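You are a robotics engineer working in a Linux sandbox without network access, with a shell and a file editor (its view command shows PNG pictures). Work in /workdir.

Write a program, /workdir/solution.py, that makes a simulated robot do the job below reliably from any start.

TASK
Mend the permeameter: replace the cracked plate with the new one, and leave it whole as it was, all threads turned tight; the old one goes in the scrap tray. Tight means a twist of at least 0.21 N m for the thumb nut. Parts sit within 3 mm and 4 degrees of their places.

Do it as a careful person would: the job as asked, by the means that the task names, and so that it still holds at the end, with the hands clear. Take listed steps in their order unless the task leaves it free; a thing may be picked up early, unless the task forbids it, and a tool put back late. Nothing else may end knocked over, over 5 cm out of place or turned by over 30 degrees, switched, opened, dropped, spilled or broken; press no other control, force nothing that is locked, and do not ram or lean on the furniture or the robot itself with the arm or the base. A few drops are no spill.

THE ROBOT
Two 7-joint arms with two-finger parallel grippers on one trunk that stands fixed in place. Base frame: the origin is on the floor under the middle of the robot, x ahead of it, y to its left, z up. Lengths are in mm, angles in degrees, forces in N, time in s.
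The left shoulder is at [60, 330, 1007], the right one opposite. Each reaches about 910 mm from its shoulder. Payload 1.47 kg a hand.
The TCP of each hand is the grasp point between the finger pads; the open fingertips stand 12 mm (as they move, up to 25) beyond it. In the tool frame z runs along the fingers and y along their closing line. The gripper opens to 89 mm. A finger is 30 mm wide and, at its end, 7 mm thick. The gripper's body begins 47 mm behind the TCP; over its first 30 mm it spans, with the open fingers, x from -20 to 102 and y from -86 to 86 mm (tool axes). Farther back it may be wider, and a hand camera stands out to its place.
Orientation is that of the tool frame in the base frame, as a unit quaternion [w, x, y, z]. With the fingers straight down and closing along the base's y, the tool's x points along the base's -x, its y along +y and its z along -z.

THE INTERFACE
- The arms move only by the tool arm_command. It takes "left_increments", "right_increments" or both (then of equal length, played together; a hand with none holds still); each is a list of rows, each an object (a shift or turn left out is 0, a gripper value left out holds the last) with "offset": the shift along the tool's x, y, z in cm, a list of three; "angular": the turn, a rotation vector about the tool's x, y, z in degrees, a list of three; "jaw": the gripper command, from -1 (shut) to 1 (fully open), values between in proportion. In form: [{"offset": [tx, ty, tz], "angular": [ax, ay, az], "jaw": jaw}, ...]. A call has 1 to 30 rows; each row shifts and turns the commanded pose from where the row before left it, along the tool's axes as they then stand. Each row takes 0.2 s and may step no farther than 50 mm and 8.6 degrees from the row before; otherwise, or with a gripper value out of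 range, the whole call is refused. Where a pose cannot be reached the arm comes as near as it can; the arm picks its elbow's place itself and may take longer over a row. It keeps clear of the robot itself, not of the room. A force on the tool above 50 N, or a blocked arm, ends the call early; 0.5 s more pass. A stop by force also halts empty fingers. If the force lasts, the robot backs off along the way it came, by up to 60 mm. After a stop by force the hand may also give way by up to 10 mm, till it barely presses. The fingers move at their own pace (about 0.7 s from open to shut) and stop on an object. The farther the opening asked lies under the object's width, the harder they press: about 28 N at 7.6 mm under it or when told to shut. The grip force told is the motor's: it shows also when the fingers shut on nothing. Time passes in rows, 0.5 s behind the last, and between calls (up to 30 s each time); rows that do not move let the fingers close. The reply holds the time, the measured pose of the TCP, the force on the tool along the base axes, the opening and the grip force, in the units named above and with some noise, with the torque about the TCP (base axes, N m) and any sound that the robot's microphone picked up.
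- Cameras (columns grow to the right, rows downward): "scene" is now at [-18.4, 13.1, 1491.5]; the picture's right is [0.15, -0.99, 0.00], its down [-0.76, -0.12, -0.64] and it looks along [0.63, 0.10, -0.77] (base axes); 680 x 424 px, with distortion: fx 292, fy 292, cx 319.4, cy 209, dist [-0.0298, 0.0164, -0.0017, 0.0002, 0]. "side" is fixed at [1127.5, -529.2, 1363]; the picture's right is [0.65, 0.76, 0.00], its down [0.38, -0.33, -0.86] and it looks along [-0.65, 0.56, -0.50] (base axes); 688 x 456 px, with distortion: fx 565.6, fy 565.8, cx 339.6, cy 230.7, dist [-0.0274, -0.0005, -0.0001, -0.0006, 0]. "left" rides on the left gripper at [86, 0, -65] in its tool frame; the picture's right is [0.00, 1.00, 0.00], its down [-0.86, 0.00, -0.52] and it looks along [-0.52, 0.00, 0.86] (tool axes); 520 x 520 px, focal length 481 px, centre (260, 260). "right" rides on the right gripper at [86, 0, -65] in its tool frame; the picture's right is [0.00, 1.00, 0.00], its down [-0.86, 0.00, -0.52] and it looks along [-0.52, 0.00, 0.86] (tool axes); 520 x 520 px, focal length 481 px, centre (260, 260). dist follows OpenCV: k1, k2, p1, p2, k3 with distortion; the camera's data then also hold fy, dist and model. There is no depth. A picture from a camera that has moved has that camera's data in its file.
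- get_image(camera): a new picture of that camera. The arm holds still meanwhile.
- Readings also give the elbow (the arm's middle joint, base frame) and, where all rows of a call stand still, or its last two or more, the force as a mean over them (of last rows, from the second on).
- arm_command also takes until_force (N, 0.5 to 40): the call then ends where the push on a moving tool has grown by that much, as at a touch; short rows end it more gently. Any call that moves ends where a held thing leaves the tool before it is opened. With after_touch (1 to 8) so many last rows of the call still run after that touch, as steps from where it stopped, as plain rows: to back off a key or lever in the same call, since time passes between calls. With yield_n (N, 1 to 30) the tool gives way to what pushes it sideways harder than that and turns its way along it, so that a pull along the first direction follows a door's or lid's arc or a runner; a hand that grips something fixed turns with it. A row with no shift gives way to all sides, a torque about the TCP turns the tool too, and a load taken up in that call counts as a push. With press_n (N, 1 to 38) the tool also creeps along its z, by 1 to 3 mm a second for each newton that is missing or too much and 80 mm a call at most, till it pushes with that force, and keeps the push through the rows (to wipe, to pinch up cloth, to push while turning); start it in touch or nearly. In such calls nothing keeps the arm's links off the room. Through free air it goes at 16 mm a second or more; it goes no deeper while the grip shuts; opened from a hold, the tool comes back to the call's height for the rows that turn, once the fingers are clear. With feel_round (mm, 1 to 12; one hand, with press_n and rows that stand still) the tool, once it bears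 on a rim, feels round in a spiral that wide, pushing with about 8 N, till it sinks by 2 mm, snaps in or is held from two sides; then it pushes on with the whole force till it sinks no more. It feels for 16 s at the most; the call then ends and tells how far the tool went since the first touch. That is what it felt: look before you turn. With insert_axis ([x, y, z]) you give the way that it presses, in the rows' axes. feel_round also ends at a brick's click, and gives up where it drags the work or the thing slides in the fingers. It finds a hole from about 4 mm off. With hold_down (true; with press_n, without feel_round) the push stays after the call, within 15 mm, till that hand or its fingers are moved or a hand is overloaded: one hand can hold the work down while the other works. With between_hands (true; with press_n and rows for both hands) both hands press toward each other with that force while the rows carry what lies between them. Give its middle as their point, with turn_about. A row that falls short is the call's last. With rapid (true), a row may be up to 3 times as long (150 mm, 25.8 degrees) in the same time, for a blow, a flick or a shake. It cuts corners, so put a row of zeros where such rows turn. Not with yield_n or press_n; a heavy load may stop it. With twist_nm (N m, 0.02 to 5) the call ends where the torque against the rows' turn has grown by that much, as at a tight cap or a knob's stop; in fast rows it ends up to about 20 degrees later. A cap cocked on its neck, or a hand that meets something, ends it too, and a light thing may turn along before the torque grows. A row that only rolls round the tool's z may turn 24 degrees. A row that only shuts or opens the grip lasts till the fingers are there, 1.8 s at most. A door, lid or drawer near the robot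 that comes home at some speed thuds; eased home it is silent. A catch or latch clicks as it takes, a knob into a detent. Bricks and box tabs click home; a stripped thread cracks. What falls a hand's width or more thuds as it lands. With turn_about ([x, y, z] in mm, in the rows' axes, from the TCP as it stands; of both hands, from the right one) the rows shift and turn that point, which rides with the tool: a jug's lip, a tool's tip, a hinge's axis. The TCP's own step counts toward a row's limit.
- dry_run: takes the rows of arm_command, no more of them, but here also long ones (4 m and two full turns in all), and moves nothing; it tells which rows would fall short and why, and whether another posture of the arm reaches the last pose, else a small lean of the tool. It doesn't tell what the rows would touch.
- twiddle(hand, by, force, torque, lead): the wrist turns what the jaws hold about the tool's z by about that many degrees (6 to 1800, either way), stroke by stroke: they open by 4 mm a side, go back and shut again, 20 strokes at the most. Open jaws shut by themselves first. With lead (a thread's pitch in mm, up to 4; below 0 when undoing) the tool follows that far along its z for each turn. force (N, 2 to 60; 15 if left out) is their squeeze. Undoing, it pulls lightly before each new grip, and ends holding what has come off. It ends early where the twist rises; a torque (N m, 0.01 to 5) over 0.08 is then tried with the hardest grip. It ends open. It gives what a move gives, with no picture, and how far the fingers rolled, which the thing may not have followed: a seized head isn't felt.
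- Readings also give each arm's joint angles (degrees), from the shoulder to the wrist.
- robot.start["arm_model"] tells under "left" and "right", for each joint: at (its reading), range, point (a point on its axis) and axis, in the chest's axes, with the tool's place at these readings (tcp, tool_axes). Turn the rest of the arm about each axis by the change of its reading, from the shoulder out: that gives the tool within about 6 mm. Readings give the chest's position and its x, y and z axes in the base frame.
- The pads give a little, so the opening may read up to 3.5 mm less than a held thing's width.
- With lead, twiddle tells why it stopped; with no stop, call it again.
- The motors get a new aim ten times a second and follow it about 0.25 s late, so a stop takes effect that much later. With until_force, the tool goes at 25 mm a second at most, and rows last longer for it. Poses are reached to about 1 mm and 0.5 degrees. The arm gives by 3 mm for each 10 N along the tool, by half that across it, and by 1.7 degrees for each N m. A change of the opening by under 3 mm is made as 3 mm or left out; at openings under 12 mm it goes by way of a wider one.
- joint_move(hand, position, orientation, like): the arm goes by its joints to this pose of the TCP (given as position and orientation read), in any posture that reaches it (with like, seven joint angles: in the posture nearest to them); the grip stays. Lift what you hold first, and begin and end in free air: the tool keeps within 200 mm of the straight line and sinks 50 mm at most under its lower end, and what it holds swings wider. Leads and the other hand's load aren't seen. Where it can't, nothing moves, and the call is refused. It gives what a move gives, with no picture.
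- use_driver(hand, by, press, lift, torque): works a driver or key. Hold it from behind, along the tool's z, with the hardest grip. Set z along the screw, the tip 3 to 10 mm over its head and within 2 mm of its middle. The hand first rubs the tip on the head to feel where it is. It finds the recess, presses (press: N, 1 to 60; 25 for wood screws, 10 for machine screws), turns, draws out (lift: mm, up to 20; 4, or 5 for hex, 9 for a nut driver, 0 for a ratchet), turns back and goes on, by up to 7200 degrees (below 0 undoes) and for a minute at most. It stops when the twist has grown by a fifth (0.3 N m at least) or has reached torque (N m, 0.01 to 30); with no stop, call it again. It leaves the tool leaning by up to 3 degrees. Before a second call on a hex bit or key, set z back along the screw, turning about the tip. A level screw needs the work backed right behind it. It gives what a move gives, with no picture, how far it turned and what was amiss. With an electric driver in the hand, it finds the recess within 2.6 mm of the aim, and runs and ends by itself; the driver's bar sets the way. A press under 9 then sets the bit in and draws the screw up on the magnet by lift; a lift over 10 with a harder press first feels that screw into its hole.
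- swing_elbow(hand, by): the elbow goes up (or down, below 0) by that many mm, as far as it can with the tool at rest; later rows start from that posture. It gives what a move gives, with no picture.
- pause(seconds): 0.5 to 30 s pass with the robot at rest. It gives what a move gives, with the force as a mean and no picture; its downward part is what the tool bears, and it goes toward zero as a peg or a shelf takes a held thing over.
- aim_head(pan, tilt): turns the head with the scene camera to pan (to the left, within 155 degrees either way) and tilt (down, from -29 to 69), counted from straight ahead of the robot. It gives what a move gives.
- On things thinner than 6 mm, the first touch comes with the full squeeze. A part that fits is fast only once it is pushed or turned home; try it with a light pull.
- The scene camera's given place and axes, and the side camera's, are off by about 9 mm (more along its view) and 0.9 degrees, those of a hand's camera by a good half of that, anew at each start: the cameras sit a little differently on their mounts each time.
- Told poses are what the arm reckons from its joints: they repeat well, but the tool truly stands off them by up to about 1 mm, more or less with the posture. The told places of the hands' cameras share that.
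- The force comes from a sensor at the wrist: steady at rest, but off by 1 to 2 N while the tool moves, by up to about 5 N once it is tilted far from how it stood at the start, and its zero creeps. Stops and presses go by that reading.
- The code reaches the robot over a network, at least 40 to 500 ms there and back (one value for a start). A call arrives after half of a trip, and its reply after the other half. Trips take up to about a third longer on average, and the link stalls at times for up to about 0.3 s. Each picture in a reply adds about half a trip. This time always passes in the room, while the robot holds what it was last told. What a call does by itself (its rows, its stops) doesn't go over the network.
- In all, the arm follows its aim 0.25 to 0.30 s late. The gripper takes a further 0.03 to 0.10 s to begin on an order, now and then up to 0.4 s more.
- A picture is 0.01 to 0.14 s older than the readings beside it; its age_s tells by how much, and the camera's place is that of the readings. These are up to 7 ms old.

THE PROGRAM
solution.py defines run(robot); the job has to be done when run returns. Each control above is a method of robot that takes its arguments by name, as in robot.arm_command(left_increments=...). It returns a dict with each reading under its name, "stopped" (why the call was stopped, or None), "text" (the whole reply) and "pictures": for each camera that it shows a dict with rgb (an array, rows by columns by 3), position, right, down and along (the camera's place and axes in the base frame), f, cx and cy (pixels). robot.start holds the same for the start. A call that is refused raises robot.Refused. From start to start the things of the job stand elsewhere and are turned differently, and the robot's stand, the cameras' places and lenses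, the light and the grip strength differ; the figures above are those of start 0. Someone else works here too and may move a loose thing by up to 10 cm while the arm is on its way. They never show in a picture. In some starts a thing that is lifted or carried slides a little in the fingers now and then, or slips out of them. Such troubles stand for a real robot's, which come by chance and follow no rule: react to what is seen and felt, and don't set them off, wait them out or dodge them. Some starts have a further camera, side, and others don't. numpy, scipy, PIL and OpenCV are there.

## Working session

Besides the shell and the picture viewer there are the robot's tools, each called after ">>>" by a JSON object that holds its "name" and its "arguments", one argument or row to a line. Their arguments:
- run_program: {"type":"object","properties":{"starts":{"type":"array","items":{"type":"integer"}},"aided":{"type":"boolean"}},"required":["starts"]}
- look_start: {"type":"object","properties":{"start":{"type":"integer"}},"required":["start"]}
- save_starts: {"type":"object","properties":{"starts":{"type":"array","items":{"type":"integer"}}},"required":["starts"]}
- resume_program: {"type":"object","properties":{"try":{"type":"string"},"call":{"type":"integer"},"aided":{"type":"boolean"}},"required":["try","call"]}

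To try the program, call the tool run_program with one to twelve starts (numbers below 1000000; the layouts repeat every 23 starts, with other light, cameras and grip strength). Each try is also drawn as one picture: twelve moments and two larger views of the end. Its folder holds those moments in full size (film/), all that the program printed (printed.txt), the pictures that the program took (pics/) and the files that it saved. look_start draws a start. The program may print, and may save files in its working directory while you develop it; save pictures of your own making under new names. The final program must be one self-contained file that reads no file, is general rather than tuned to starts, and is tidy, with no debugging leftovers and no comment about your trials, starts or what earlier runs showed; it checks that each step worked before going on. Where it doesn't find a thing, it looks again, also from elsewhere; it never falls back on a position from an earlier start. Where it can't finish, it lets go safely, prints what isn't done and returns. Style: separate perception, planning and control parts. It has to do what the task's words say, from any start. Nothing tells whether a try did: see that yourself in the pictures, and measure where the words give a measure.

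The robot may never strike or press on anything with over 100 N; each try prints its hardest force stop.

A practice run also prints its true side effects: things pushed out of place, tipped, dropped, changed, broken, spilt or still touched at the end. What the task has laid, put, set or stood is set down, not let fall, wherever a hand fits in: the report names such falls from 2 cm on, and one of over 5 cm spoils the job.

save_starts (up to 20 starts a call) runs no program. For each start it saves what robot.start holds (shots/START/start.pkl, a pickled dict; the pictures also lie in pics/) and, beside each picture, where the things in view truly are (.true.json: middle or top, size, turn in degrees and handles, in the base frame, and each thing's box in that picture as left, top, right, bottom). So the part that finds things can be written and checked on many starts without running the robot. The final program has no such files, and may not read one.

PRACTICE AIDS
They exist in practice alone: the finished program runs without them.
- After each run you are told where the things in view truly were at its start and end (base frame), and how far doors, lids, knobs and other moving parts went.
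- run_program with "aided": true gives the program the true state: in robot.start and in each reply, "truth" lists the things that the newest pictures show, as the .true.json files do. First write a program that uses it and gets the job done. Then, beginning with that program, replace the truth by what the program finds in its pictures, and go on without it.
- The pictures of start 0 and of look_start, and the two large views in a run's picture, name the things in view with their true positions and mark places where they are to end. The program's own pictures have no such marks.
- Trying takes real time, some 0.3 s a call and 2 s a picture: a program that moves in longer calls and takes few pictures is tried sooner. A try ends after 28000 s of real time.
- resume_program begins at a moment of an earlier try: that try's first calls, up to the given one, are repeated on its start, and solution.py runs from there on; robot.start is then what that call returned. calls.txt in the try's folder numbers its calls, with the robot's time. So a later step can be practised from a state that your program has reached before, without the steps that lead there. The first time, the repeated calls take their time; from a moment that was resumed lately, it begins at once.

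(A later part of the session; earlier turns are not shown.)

View /workdir/view/a.png

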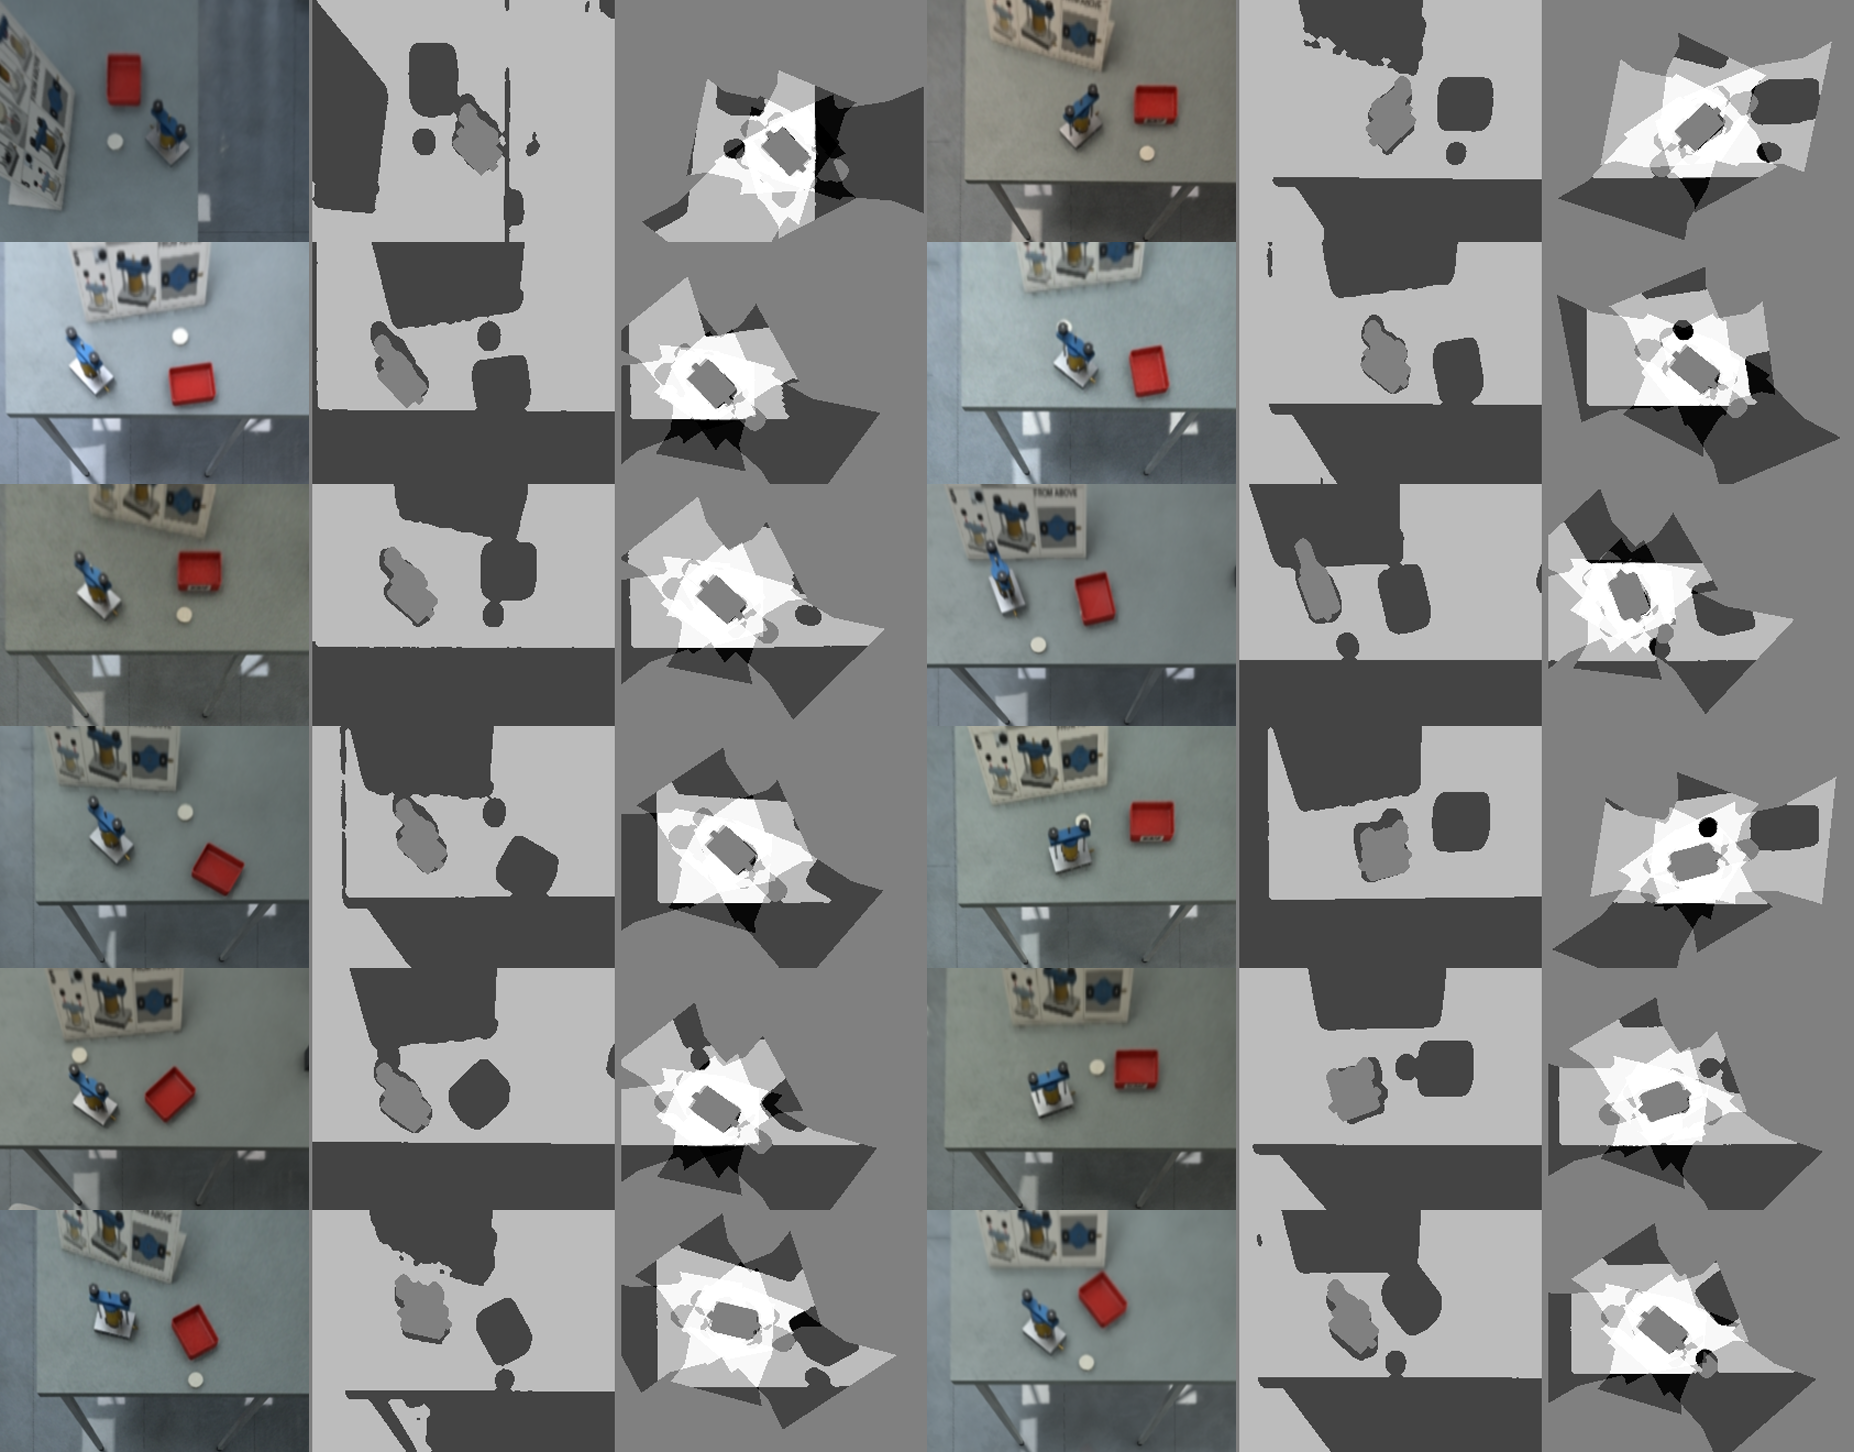

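```bash
cd /workdir; grep -h -i "twiddle\|thread\|twist\|strokes" runs/0{05,06,07,08,09,11,12}_start2/printed.txt | cut -c1-420 | awk '!s[substr($0,1,60)]++' | head -14; sed -n 1,12p runs/011_start2/printed.txt | cut -c1-700
```

```text
strokes: 3 36.629332304000854
{'stopped': None, 'clock': 78.0, 'left_position': [636.2, 139.0, 861.9], 'left_orientation': [0.0, 0.258, 0.966, 0.0], 'left_wrist_force': [0.0, 0.1, 0.2], 'left_mean force': [0.05, 0.01, 0.06], 'left_moment': [-0.01, 0.0, 0.0], 'left_grip_width': 45.6, 'left_gripper_force': 0.0, 'left_joint angles': [58.7, 46.8, -56.0, 88.1, 40.9, 67.3, 145.0], 'left_elbow': [218.1, 153.0, 1186.1], 'right_position': [379.9, -300.5, 
clock: 137.6 | left_position: [636.0, 139.2, 865.0] | left_orientation: [0.002, 0.258, 0.966, -0.004] | left_wrist_force: [0.1, -0.2, 0.0] | left_mean force: [0.12, -0.24, -0.1] | left_moment: [0.03, 0.02, -0.01] | left_grip_width: 44.7 | left_gripper_force: 0.0 | left_joint angles: [44.7, 36.5, -34.1, 89.7, 23.2, 60.5, 154.4] | left_elbow: [230.0, 204.0, 1217.0] | fingers rolled: -720.0 | strokes: 5 75.6433527469635
clock: 198.6 | left_position: [636.1, 139.1, 867.4] | left_orientation: [0.008, 0.257, 0.966, 0.004] | left_wrist_force: [0.2, 0.0, 0.0] | left_mean force: [0.06, -0.14, -0.01] | left_moment: [0.0, 0.03, 0.0] | left_grip_width: 44.7 | left_gripper_force: 0.1 | left_joint angles: [39.7, 33.9, -26.7, 90.9, 16.4, 58.3, 158.7] | left_elbow: [230.9, 219.1, 1224.1] | fingers rolled: -720.0 | strokes: 5 70.83041429519653
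clock: 229.3 | left_position: [636.1, 139.0, 874.2] | left_orientation: [0.002, 0.168, 0.986, 0.003] | left_wrist_force: [0.1, -0.5, -0.7] | left_moment: [0.07, 0.01, 0.0] | left_grip_width: 29.7 | left_gripper_force: 27.5 | left_joint angles: [39.6, 34.0, -26.9, 89.4, 16.5, 60.4, 169.1] | left_elbow: [230.9, 219.1, 1224.1] | fingers rolled: -370.0 | strokes: 3 | stopped: it has come off its thread and is still held 
clock: 621.9 | position: [635.9, 137.9, 870.5] | orientation: [0.0, 1.0, -0.01, 0.001] | wrist_force: [0.0, -1.0, 0.2] | mean force: [0.14, -1.0, 0.25] | moment: [0.16, 0.01, 0.0] | grip_width: 14.4 | gripper_force: 0.0 | joint angles: [31.4, 32.5, -16.3, 89.7, 10.1, 59.0, 11.2] | elbow: [239.0, 238.0, 1227.0] | fingers rolled: 597.0 | strokes: 11 | stopped: it turns too hard, or the strokes slip, at about 0.15 N m 7
{'stopped': 'it turns too hard, or the strokes slip, at about 0.15 N m', 'clock': 621.9, 'head pan, tilt': [-8.6, 48.6], 'fingers rolled': 597.0, 'strokes': 11, 'pictures': {}}
clock: 67.2 | position: [636.9, 138.5, 862.4] | orientation: [0.001, 0.094, 0.996, 0.002] | wrist_force: [-0.3, 0.1, 0.0] | mean force: [-0.32, 0.16, -0.01] | moment: [-0.02, -0.06, -0.01] | grip_width: 45.6 | gripper_force: 0.1 | joint angles: [65.8, 59.5, -73.2, 86.2, 57.5, 77.3, 157.0] | elbow: [213.0, 112.9, 1142.3] | fingers rolled: -200.0 | strokes: 3
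clock: 84.5 | position: [636.8, 139.1, 861.9] | orientation: [0.0, 0.982, 0.187, 0.003] | wrist_force: [0.1, -0.3, 0.0] | mean force: [0.17, -0.28, 0.03] | moment: [0.04, 0.01, 0.0] | grip_width: 44.7 | gripper_force: 0.0 | joint angles: [50.7, 39.9, -42.5, 89.3, 29.3, 62.0, 22.5] | elbow: [225.1, 184.0, 1207.1] | fingers rolled: 198.0 | strokes: 3 | stopped: the twist at the wrist rose to the torque asked for
clock: 621.9 | position: [635.9, 137.9, 870.5] | orientation: [0.0, 1.0, -0.01, 0.001] | wrist_force: [0.0, -1.0, 0.2] | mean force: [0.14, -1.0, 0.25] | moment: [0.16, 0.01, 0.0] | grip_width: 14.4 | gripper_force: 0.0 | joint angles: [31.4, 32.5, -16.3, 89.7, 10.1, 59.0, 11.2] | elbow: [239.0, 238.0, 1227.0] | fingers rolled: 597.0 | strokes: 11 | stopped: it turns too hard, or the strokes slip, at about 0.15 N m 74.1876449584961
{'stopped': 'it turns too hard, or the strokes slip, at about 0.15 N m', 'clock': 621.9, 'head pan, tilt': [-8.6, 48.6], 'fingers rolled': 597.0, 'strokes': 11, 'pictures': {}}
[('cell base', [635.0, 79.0, 795.0], -91.0, 0), ('thumb nut', [559.0, 263.0, 748.0], -35.0, 0), ('thumb nut', [554.0, 207.0, 748.0], -57.0, 0)]
go left [635.9 137.9 920.5] -> [635.8 138.3 919.7] err [-0.1  0.4 -0.8] rot 0.0 F [ 0.4 -1.  -0.5] w 14.4 t 623.4 
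go left [600 100 920] -> [600.3 100.4 920. ] err [0.3 0.4 0. ] rot 0.22 F [ 0.2 -0.9  0.2] w 14.4 t 624.8 
  pic [680.7 129.8 985.2]
  pic [680.8 129.8 985. ]
  pic [680.9 129.7 985. ]
  pic [680.9 129.7 985. ]
  row [600.4 100.1 920. ] 627.1 [680.9 129.8 985. ]
  row [600.4 100.1 920. ] 628.4 [680.9 129.8 985. ]
  row [600.4 100.1 920. ] 629.7 [680.9 129.8 985. ]
```

```bash
cd /workdir; ls; ls src dev; cat src/p1_geom.py src/p2_model.py
```

```text
dev
pics
runs
shots
solution.py
src
start0
view
dev:
base.py
c1.py
e1.py
e2.py
e3.py
e4.py
e5.py
e6.py
e7.py
e8.py
ld.py
lib.py

src:
p1_geom.py
p2_model.py
p3_see.py
x_arm.py
import itertools
from dataclasses import dataclass

import cv2
import numpy as np
from scipy import ndimage
from scipy.spatial.transform import Rotation

# ======================================================================
# GEOMETRY (mm, degrees; a pose is a 4 x 4 matrix in the base frame)
# ======================================================================

UP = np.array([0.0, 0.0, 1.0])
FINGERS_DOWN = np.diag([-1.0, 1.0, -1.0])


def rot(vector):
    return Rotation.from_rotvec(vector, degrees=True).as_matrix()


def rotvec(matrix):
    return Rotation.from_matrix(matrix).as_rotvec(degrees=True)


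def pose(position=(0.0, 0.0, 0.0), matrix=np.eye(3)):
    out = np.eye(4)
    out[:3, :3], out[:3, 3] = matrix, position
    return out


def upright(position, yaw=0.0):
    return pose(position, rot(yaw * UP))


def inverse(p):
    return pose(-p[:3, :3].T @ p[:3, 3], p[:3, :3].T)


def apply(p, points):
    return np.asarray(points) @ p[:3, :3].T + p[:3, 3]


def shifted(p, shift):
    return pose(p[:3, 3] + shift, p[:3, :3])


def at_height(p, z):
    return shifted(p, (z - p[2, 3]) * UP)


def turned_about(p, point, vector):
    return pose(point, rot(vector)) @ pose(-np.asarray(point)) @ p


def direction(angle):
    return np.array([np.cos(np.radians(angle)), np.sin(np.radians(angle)), 0.0])


def bearing(vector):
    return float(np.degrees(np.arctan2(vector[1], vector[0])))


def wrap(angle, period=360.0):
    return (angle + period / 2) % period - period / 2


def span(a, b):
    """Level distance between two points."""
    return float(np.hypot(a[0] - b[0], a[1] - b[1]))


def yaw_of(p):
    return bearing(p[:3, 0])


def tilt_of(p):
    return float(np.degrees(np.arccos(np.clip(abs(p[2, 2]), 0.0, 1.0))))


def tool_pose(position, yaw, swing=(0.0, 0.0, 0.0)):
    """Fingers down, turned by yaw, then swung about a level rotation vector."""
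    return pose(position, rot(swing) @ rot(yaw * UP) @ FINGERS_DOWN)


def yaw_and_swing(tool):
    axis = np.cross(-UP, tool[:3, 2])
    swing = axis / max(np.linalg.norm(axis), 1e-9) * tilt_of(tool)
    return bearing(-(rot(-swing) @ tool[:3, 0])), swing


def lean_toward(heading, angle):
    """The swing that points the fingers toward a compass heading."""
    return np.cross(-UP, direction(heading)) * angle

# ======================================================================
# MODELS of the robot and of the parts (a part's origin is the middle of its underside)
# ======================================================================

SHOULDER = {"left": np.array([60.0, 330.0, 1007.0]), "right": np.array([60.0, -330.0, 1007.0])}
ARM_LENGTH, WRIST_BACK, WRIST_ASIDE = 648.9, 247.0, 76.0
CAMERA = pose([86.0, 0.0, -65.0], np.array([[0.0, -0.8554, -0.518], [1.0, 0.0, 0.0], [0.0, -0.518, 0.8554]]))
WIDE_OPEN = 89.0


def fingertip(opening):
    """How far the fingertips stand beyond the TCP; the fingers swing on links."""
    return np.sqrt(55.0 ** 2 - (35.465 - (WIDE_OPEN - opening) / 2) ** 2) - 29.34


def circle(radius, x=0.0, y=0.0, count=32):
    angle = np.arange(count) * 2 * np.pi / count
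    return np.column_stack([x + radius * np.cos(angle), y + radius * np.sin(angle)])


def rectangle(length, width, x=0.0, y=0.0):
    return np.array([[1, 1], [-1, 1], [-1, -1], [1, -1]]) * [length / 2, width / 2] + [x, y]


@dataclass
class Prism:
    """An upright solid. `edges` names those that show well: t(op), s(ides), b(ottom); c if it has the part's colour."""
    outline: np.ndarray
    low: float
    high: float
    edges: str = "ts"

    def moved(self, x, y, z):
        return Prism(self.outline + [x, y], self.low + z, self.high + z, self.edges)


@dataclass
class Shape:
    """`face` is the flat outline of one colour, at `level`, by which the part is first picked out."""
    prisms: list
    colour: str
    face: np.ndarray
    level: float
    period: float = 0.0         # its look repeats after this turn; 0 if it is round


def mark(outline, level):
    """A line on a face, such as the rim of a hole."""
    return Prism(outline, level, level, "t")


BASE_TOP, GASKET_TOP, POST_X, POST_TOP = 17.5, 22.0, 50.0, 110.0
PITCH, THREAD_TRAVEL = 1.25, 7.5
NUT_OUTLINE = circle(15.45 + 0.65 * np.cos(np.arange(56) * np.pi / 4), count=56)
HEAD_OUTLINE = np.vstack([[[66, -16], [66, 16]], circle(29)[3:14], [[-66, 16], [-66, -16]], circle(29)[19:30]])

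BASE = Shape([Prism(rectangle(132.3, 88), 0, BASE_TOP, "t"), Prism(circle(27), BASE_TOP, GASKET_TOP, "tc")]
             + [Prism(circle(4, x, count=16), BASE_TOP, POST_TOP - 1, "s") for x in (-POST_X, POST_X)]
             + [mark(circle(3.1, x, count=16), POST_TOP) for x in (-POST_X, POST_X)]
             + [Prism(circle(3, x, y, 8), BASE_TOP, 45, "") for x in (-22, 22) for y in (-22, 22)]
             + [Prism(rectangle(176, 8), 4, 13, "")],
             "black", circle(27), GASKET_TOP, 180)
NEW_PLATE = Shape([Prism(circle(27.1), 1.1, 9, "tsbc")], "white", circle(27), 9)
OLD_PLATE = Shape([Prism(circle(27.1), 1.1, 9, "tsbc")], "brown", circle(27), 9)
RING = Shape([Prism(circle(27), 0, 40.3, "tsbc"), mark(circle(25.4), 40.3)], "brown", circle(27), 40)
HEAD = Shape([Prism(circle(29), 0, 10.3, "tsc"), Prism(rectangle(132.2, 32), 10.4, 22, "tsbc"), Prism(circle(2.55, count=12), 22, 42, "t")]
             + [mark(circle(4.9, x, count=16), 22) for x in (-POST_X, POST_X)], "blue", HEAD_OUTLINE, 22, 180)
NUT = Shape([Prism(NUT_OUTLINE, 0, 16.2, "tsc"), mark(circle(4.3, count=14), 16.2)], "black", circle(15.5), 16.2, 360 / 7)
TRAY_OUTLINE = np.vstack([circle(7, x, y, 12)[[3 * k, 3 * k + 1, 3 * k + 2, (3 * k + 3) % 12]] for k, (x, y) in enumerate(rectangle(135.7, 100.3))])
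TRAY = Shape([Prism(TRAY_OUTLINE, 0, 27.3, "tc")], "red", rectangle(150, 115), 28, 180)
```

```bash
cd /workdir; cat src/p3_see.py
```

```text
# ======================================================================
# PERCEPTION
# ======================================================================

def finger_boxes(opening):
    return [Prism(rectangle(34, 46, 0, sign * (opening / 2 + 22.5)), -50, fingertip(opening) + 1.5, "") for sign in (1, -1)]


def hidden(eye, points, prisms):
    """Which of the points the prisms hide from the eye; all in the prisms' frame."""
    rays = points - eye
    ends = 1 - 0.8 / np.linalg.norm(rays, axis=1)
    out = np.zeros(len(points), bool)
    for prism in prisms:
        if prism.high <= prism.low:
            continue
        hull = prism.outline[cv2.convexHull(np.float32(prism.outline), returnPoints=False)[:, 0]]
        sides = np.roll(hull, -1, 0) - hull
        normals = np.column_stack([sides[:, 1], -sides[:, 0], np.zeros(len(hull))]) / np.linalg.norm(sides, axis=1)[:, None]
        room = np.r_[np.sum(normals[:, :2] * hull, 1), prism.high, -prism.low] - 0.3
        normals = np.vstack([normals, UP, -UP])
        rate = rays @ normals.T
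        cut = (room - normals @ eye) / np.where(np.abs(rate) < 1e-9, 1e-9, rate)
        enter = np.where(rate < 0, cut, 0).max(1)
        leave = np.where(rate >= 0, cut, np.inf).min(1)
        out |= enter < np.minimum(leave, ends)
    return out


class Picture:
    """A picture with its camera. `screens` are (pose, prisms) known to stand in the view."""

    def __init__(self, data, tcp=None, opening=None, mount=np.eye(4)):
        axes = Rotation.from_matrix(np.column_stack([data["right"], data["down"], data["along"]])).as_matrix()
        self.told, self.screens = pose(data["position"], axes), []
        if tcp is not None:
            self.tool = pose(tcp, axes @ CAMERA[:3, :3].T)
            self.told, self.screens = self.tool @ CAMERA, [(self.tool, finger_boxes(opening))]
        self.camera = self.told @ mount
        self.focal = np.array([data["f"], data.get("fy", data["f"])])
        self.centre = np.array([data["cx"], data["cy"]])
        self.distortion = np.array(data.get("dist", np.zeros(5)), float)
        self.rgb = cv2.GaussianBlur(np.float32(data["rgb"]), (0, 0), 0.7)
        self.tones = self._tones(cv2.GaussianBlur(self.rgb, (0, 0), 0.8))
        self.colours = {}
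        self.grain = float(np.median(np.linalg.norm(self.rgb[:, 2:] - self.rgb[:, :-2], axis=2))) / 2

    @staticmethod
    def _tones(rgb):
        """Log brightness, red over green and red over blue, counted from the grey of the bench."""
        log = np.log(rgb + 4)
        tones = np.dstack([log.mean(2), log[..., 0] - log[..., 1], log[..., 0] - log[..., 2]])
        sample = tones[::3, ::3].reshape(-1, 3)
        grey = sample[np.abs(sample[:, 1:]).max(1) < 0.3]
        if len(grey) < 100:
            grey = sample
        grey = grey[grey[:, 0] > np.percentile(grey[:, 0], 70) - 0.5]
        return tones - np.median(grey, 0)

    def project(self, points):
        local = apply(inverse(self.camera), points)
        x, y = np.moveaxis(local[..., :2] / np.maximum(local[..., 2:], 1.0), -1, 0)
        k1, k2, p1, p2, k3 = self.distortion
        r2 = np.minimum(x * x + y * y, 4.0)
        gain = 1 + r2 * (k1 + r2 * (k2 + r2 * k3))
        bent = np.stack([x * gain + 2 * p1 * x * y + p2 * (r2 + 2 * x * x), y * gain + p1 * (r2 + 2 * y * y) + 2 * p2 * x * y], -1)
        return bent * self.focal + self.centre

    def shows(self, points, margin=3):
        pixels = self.project(points)
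        out = np.all((pixels >= margin) & (pixels <= np.array(self.rgb.shape[1::-1]) - 1 - margin), axis=1)
        for place, prisms in self.screens:
            back = inverse(place)
            out[out] = ~hidden(apply(back, self.camera[:3, 3]), apply(back, points[out]), prisms)
        return out

    @staticmethod
    def sample(layer, pixels):
        return cv2.remap(layer, np.float32(pixels), None, cv2.INTER_LINEAR, borderMode=cv2.BORDER_REPLICATE)

    def colour(self, name):
        """How much each pixel looks like the named colour, from 0 to 1."""
        if name in self.colours:
            return self.colours[name]
        light, red, warm = np.moveaxis(self.tones, -1, 0)

        def above(value, limit, width):
            return np.clip((value - limit) / width + 0.5, 0, 1)

        self.colours[name] = np.float32({
            "blue": lambda: above(-warm, 0.5, 0.3),
            "red": lambda: above(red, 0.62, 0.2),
            "brown": lambda: above(warm, 0.33, 0.15) * above(-red, -0.55, 0.1),
            "black": lambda: above(-light, 0.55, 0.3) * above(-np.abs(warm), -0.3, 0.15),
            "white": lambda: above(light, 0.1, 0.25) * above(warm, 0.07, 0.08) * above(-warm, -0.32, 0.1),
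        }[name]())
        return self.colours[name]


def along_outline(outline, spacing):
    """Points along a closed outline with their unit tangents."""
    sides = np.roll(outline, -1, 0) - outline
    lengths = np.linalg.norm(sides, axis=1)
    counts = np.maximum(1, np.round(lengths / spacing)).astype(int)
    index = np.repeat(np.arange(len(outline)), counts)
    share = np.concatenate([(np.arange(n) + 0.5) / n for n in counts])
    return outline[index] + share[:, None] * sides[index], (sides / lengths[:, None])[index]


def visible_edges(picture, shape, place, rough=False):
    """Points and tangents, in the part's frame, of the edges that the picture should show.

    If `rough`, only the outline of what has the part's colour.
    """
    eye = apply(inverse(place), picture.camera[:3, 3])
    pixel = np.linalg.norm(eye - shape.level * UP) / picture.focal[0]
    points, tangents, tags = [np.zeros((0, 3))], [np.zeros((0, 3))], []
    for n, prism in enumerate(shape.prisms):
        wanted = prism.edges if not rough else "tsb" if "c" in prism.edges else ""
        flat, along = along_outline(prism.outline, 6 * pixel)
        scale = (prism.high - prism.low) / (pixel * np.linalg.norm(eye - prism.high * UP))
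        wall = scale * np.sum((eye[:2] - flat) * along[:, ::-1] * [1, -1], 1)
        for name, level, keep in (("t", prism.high, (wall <= 0.5) | (wall > (np.inf if rough else 4))), ("b", prism.low, wall > 0.5)):
            if name in wanted:
                points.append(np.column_stack([flat[keep], np.full(keep.sum(), level)]))
                tangents.append(np.column_stack([along[keep], np.zeros(keep.sum())]))
                tags += [f'{n}{name}'] * keep.sum()
        middle = prism.outline.mean(0) - eye[:2]
        angle = wrap(np.degrees(np.arctan2(*(prism.outline - eye[:2]).T[::-1])) - bearing(middle))
        count = int(scale * np.linalg.norm(middle) / 6)
        if "s" in wanted and count and np.ptp(angle) < 150:
            levels = prism.low + (np.arange(count) + 0.5) / count * (prism.high - prism.low)
            for corner, sign in ((angle.argmin(), 1), (angle.argmax(), -1)):
                points.append(np.column_stack([np.tile(prism.outline[corner], (count, 1)), levels]))
                tangents.append(np.tile(sign * UP, (count, 1)))
                tags += [f'{n}s'] * count
    points, tangents = np.vstack(points), np.vstack(tangents)
    keep = picture.shows(apply(place, points)) & ~hidden(eye, points, shape.prisms)
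    picture.tags = np.array(tags)[keep]
    return points[keep], tangents[keep]


def edge_offsets(picture, pixels, normals, window, colour=None):
    """Along each outward normal: the way to the likeliest edge within about `window` pixels, and its weight.

    With a colour, only a place where that colour ends counts as an edge.
    """
    steps = np.arange(-np.ceil(2 * window) - 2, np.ceil(2 * window) + 3)
    line = pixels[:, None] + steps[:, None] * normals[:, None]
    across = (normals[:, ::-1] * [1, -1])[:, None]
    layer = picture.colour(colour) if colour else picture.rgb
    profile = np.mean([picture.sample(layer, line + k * across) for k in (-1.2, 0, 1.2)], 0)
    drop = (profile[:, :-2] - profile[:, 2:]) / 2
    slope, floor = (drop, 0.05) if colour else (np.linalg.norm(drop, axis=2), 1.0 + 1.5 * picture.grain)
    before, peak, after, steps = slope[:, :-2], slope[:, 1:-1], slope[:, 2:], steps[2:-2]
    merit = (peak >= before) * (peak > after) * np.sqrt(np.maximum(peak - floor, 0)) * np.exp(-0.5 * (steps / window) ** 2)
    best = np.arange(len(pixels)), merit.argmax(1)
    bend = np.minimum(before[best] - 2 * peak[best] + after[best], -1e-6)
    offset = steps[best[1]] + np.clip(0.5 * (before[best] - after[best]) / bend, -0.5, 0.5)
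    return offset, (merit[best] > 0) * np.clip((peak[best] - floor) / (2 * floor), 0, 1)


def twist(vector):
    return pose(vector[:3], rot(vector[3:]))


@dataclass
class Fit:
    place: np.ndarray
    mount: np.ndarray
    support: float      # the share of the model's edges that were found where they should be
    edges: int


def fit_edges(pictures, shape, guess, spread, mount_spread=np.zeros(6), rough=False):
    """Shift the part (and, if allowed, the camera on its mount) till its edges lie on those of the pictures.

    The spreads say how far each of x, y, z and the three turns may be off, in the part's or camera's axes.
    A rough guess is first drawn to the outline of the part's colour.
    """
    prior = 1 / np.maximum(np.r_[spread, mount_spread], 1e-4) ** 2
    state, found, total = np.zeros(12), 0, 0
    mount = inverse(pictures[0].told) @ pictures[0].camera
    rounds = [(w, shape.colour) for w in (20, 14, 10, 6, 4)] if rough else [(6, None), (4, None)]
    for window, colour in rounds + [(w, None) for w in (3, 2.5, 2, 1.5, 1.2, 1.2)]:
        normal, pull = np.diag(prior), -prior * state
        place, found, total = guess @ twist(state[:6]), 0, 0
        for picture in pictures:
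            picture.camera = picture.told @ mount @ twist(state[6:])
            points, tangents = visible_edges(picture, shape, place, bool(colour))
            if not len(points):
                continue
            world = apply(place, points)
            pixels = picture.project(world)
            normals = (picture.project(apply(place, points + 0.1 * tangents)) - pixels)[:, ::-1] * [-1, 1]
            normals /= np.maximum(np.linalg.norm(normals, axis=1, keepdims=True), 1e-9)
            offset, weight = edge_offsets(picture, pixels, normals, window, colour)
            found, total = found + np.sum((weight > 0) * (np.abs(offset) < 1.5)), total + len(points)
            picture.dbg = (pixels, normals, offset, weight, points, world)
            local = apply(inverse(picture.camera), world)
            by_camera = np.column_stack([normals, -np.sum(normals * local[:, :2], 1) / local[:, 2]]) * picture.focal[0] / local[:, 2:]
            by_part = by_camera @ picture.camera[:3, :3].T @ place[:3, :3]
            slopes = np.hstack([by_part, np.radians(np.cross(points, by_part)), -by_camera, -np.radians(np.cross(local, by_camera))])
            weight = weight / (1 + (offset / (0.7 * window)) ** 2) / (16 if colour else 4)
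            normal, pull = normal + slopes.T @ (weight[:, None] * slopes), pull + slopes.T @ (weight * offset)
        state += np.linalg.solve(normal, pull)
    return Fit(guess @ twist(state[:6]), mount @ twist(state[6:]), found / max(total, 1), total)


def level_grid(middle, reach, step, z):
    """Points of a level square, indexed [y, x]."""
    offsets = np.arange(-reach, reach + step / 2, step)
    x, y = np.meshgrid(middle[0] + offsets, middle[1] + offsets)
    return np.dstack([x, y, np.full_like(x, z)])


def stamp(outline, yaw, step, grow=0.0):
    """A turned outline, grown by a margin, as a mask on a grid."""
    half = int((np.linalg.norm(outline, axis=1).max() + 14) / step) + 1
    corners = outline @ rot(yaw * UP)[:2, :2].T / step + half
    mask = cv2.fillPoly(np.zeros((2 * half + 1,) * 2, np.uint8), [np.int32(np.round(corners * 16))], 1, shift=4)
    return ndimage.distance_transform_edt(mask == 0) * step <= grow


def blobs(picture, shape, floor, middle, reach, count=3):
    """The likeliest places of a part standing at height `floor`, by the colour and outline of its face."""
    step = max(2.0, reach / 100)
    grid = level_grid(middle, reach + 80, step, floor + shape.level)
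    seen = np.float32(picture.shows(grid.reshape(-1, 3)).reshape(grid.shape[:2]))
    colour = picture.sample(picture.colour(shape.colour), picture.project(grid)) * seen

    def mean_over(mask):
        kernel = np.float32(mask) / mask.sum()
        share = cv2.filter2D(seen, -1, kernel, borderType=cv2.BORDER_CONSTANT)
        return cv2.filter2D(colour, -1, kernel, borderType=cv2.BORDER_CONSTANT) / np.maximum(share, 0.2), share

    yaws = np.arange(0, 180, 7.5) if shape.period == 180 else [0.0]
    scores = []
    for yaw in yaws:
        inside, share = mean_over(stamp(shape.face, yaw, step))
        around, _ = mean_over(stamp(shape.face, yaw, step, 12) & ~stamp(shape.face, yaw, step, 2))
        scores.append((inside - around) * np.clip(share / 0.7, 0, 1))
    best, turn = np.max(scores, 0), np.argmax(scores, 0)
    best[np.linalg.norm(grid[..., :2] - middle[:2], axis=2) > reach] = 0
    found = []
    while len(found) < count and best.max() > 0.25:
        cell = np.unravel_index(best.argmax(), best.shape)
        found.append((float(best[cell]), upright(grid[cell] - shape.level * UP, yaws[turn[cell]])))
        best[np.linalg.norm(grid - grid[cell], axis=2) < 1.5 * np.linalg.norm(shape.face, axis=1).min()] = 0
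    return found


def purity(picture, shape, place):
    """How much of the part's visible face has the part's colour."""
    flat = np.vstack([along_outline(shape.face, 4.0)[0] * scale for scale in (0.5, 0.65, 0.8)])
    points = np.column_stack([flat, np.full(len(flat), shape.level)])
    eye = apply(inverse(place), picture.camera[:3, 3])
    points = apply(place, points[picture.shows(apply(place, points)) & ~hidden(eye, points, shape.prisms)])
    if len(points) < 8:
        return 0.0
    return float(picture.sample(picture.colour(shape.colour), picture.project(points)[None]).mean())


def best_fit(picture, shape, guesses, spread, rough=False):
    """The best of the fits from several guesses, or None if none has both the edges and the colour."""
    if shape is NUT:
        guesses = [guess @ upright((0, 0, 0), turn) for guess in guesses for turn in (0, 17, 34)]
    fits = [fit_edges([picture], shape, guess, spread, rough=rough) for guess in guesses]
    fits = [fit for fit in fits if fit.edges >= 30 and fit.support > 0.62 and purity(picture, shape, fit.place) > 0.55]
    return max(fits, key=lambda fit: fit.support, default=None)


def find(picture, shape, expected, reach, depth=0.3):
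    """Where an upright part stands, within `reach` of where it is expected; None if it is not seen.

    `depth` is how far its height may seem to be off.
    """
    spread = [6, 6, depth, 0, 0, 10 if shape.period else 0]
    fit = best_fit(picture, shape, [expected], spread)
    if fit is None or fit.support < 0.85:
        fits = [fit]
        for _, place in blobs(picture, shape, expected[2, 3], expected[:3, 3], reach):
            hidden_turn = shape.period == 180 and len(shape.face) == len(BASE.face)
            turns = np.arange(0, 180, 10) if hidden_turn else [0]
            fits.append(best_fit(picture, shape, [place @ upright((0, 0, 0), turn) for turn in turns], spread, True))
        fit = max((f for f in fits if f), key=lambda f: f.support - span(f.place[:3, 3], expected[:3, 3]) / 1000, default=None)
    if fit is None:
        return None
    turn = wrap(yaw_of(fit.place) - yaw_of(expected), shape.period) if shape.period else 0.0
    return upright(fit.place[:3, 3], yaw_of(expected) + turn)


def calibrate(pictures, places, shape):
    """The camera's true seat on the hand, and the part's pose, from views all round and what each of them found."""
    rows = [np.hstack([np.eye(3), -picture.told[:3, :3]]) for picture in pictures] + [np.eye(6)[3:] / 20]
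    values = [apply(place, shape.level * UP) for place in places] + [np.zeros(3)]
    solution = np.linalg.lstsq(np.vstack(rows), np.concatenate(values), rcond=None)[0]
    for picture in pictures:
        picture.camera = picture.told @ pose(solution[3:])
    yaw = yaw_of(places[0]) + np.mean([wrap(yaw_of(place) - yaw_of(places[0]), 180) for place in places])
    return fit_edges(pictures, shape, upright(solution[:3] - shape.level * UP, yaw), [4, 4, 4, 0, 0, 3],
                     [4, 4, 6, 0.6, 0.6, 0.6], rough=True)


def plain_votes(picture, grid, start):
    """+1 where the picture shows bare top joined to the cells marked `start`, -1 where it shows anything else."""
    pixels = picture.project(grid)
    seen = picture.shows(grid.reshape(-1, 3)).reshape(grid.shape[:2])
    smooth = cv2.GaussianBlur(picture.tones, (0, 0), max(1.0, picture.focal[0] / 240)) * [1, 3, 3]
    slope = np.sqrt(sum(np.sum(np.gradient(smooth, axis=k) ** 2, 2) for k in (0, 1)))
    slope = picture.sample(cv2.dilate(np.float32(slope), np.ones((3, 3))), pixels)
    tones = picture.sample(np.float32(smooth), pixels)
    if not np.any(seen & start):
        return np.zeros(grid.shape[:2])
    like = np.abs(tones - np.median(tones[seen & start], 0)).max(2) < 0.33
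    plain = ndimage.binary_opening(seen & like & (slope < 0.006 + 2.2 * np.median(slope[seen & start])), iterations=2)
    labels, _ = ndimage.label(plain)
    joined = np.isin(labels, labels[plain & start])
    return np.where(joined, 1.0, -1.0) * ndimage.binary_erosion(seen, iterations=3)
```

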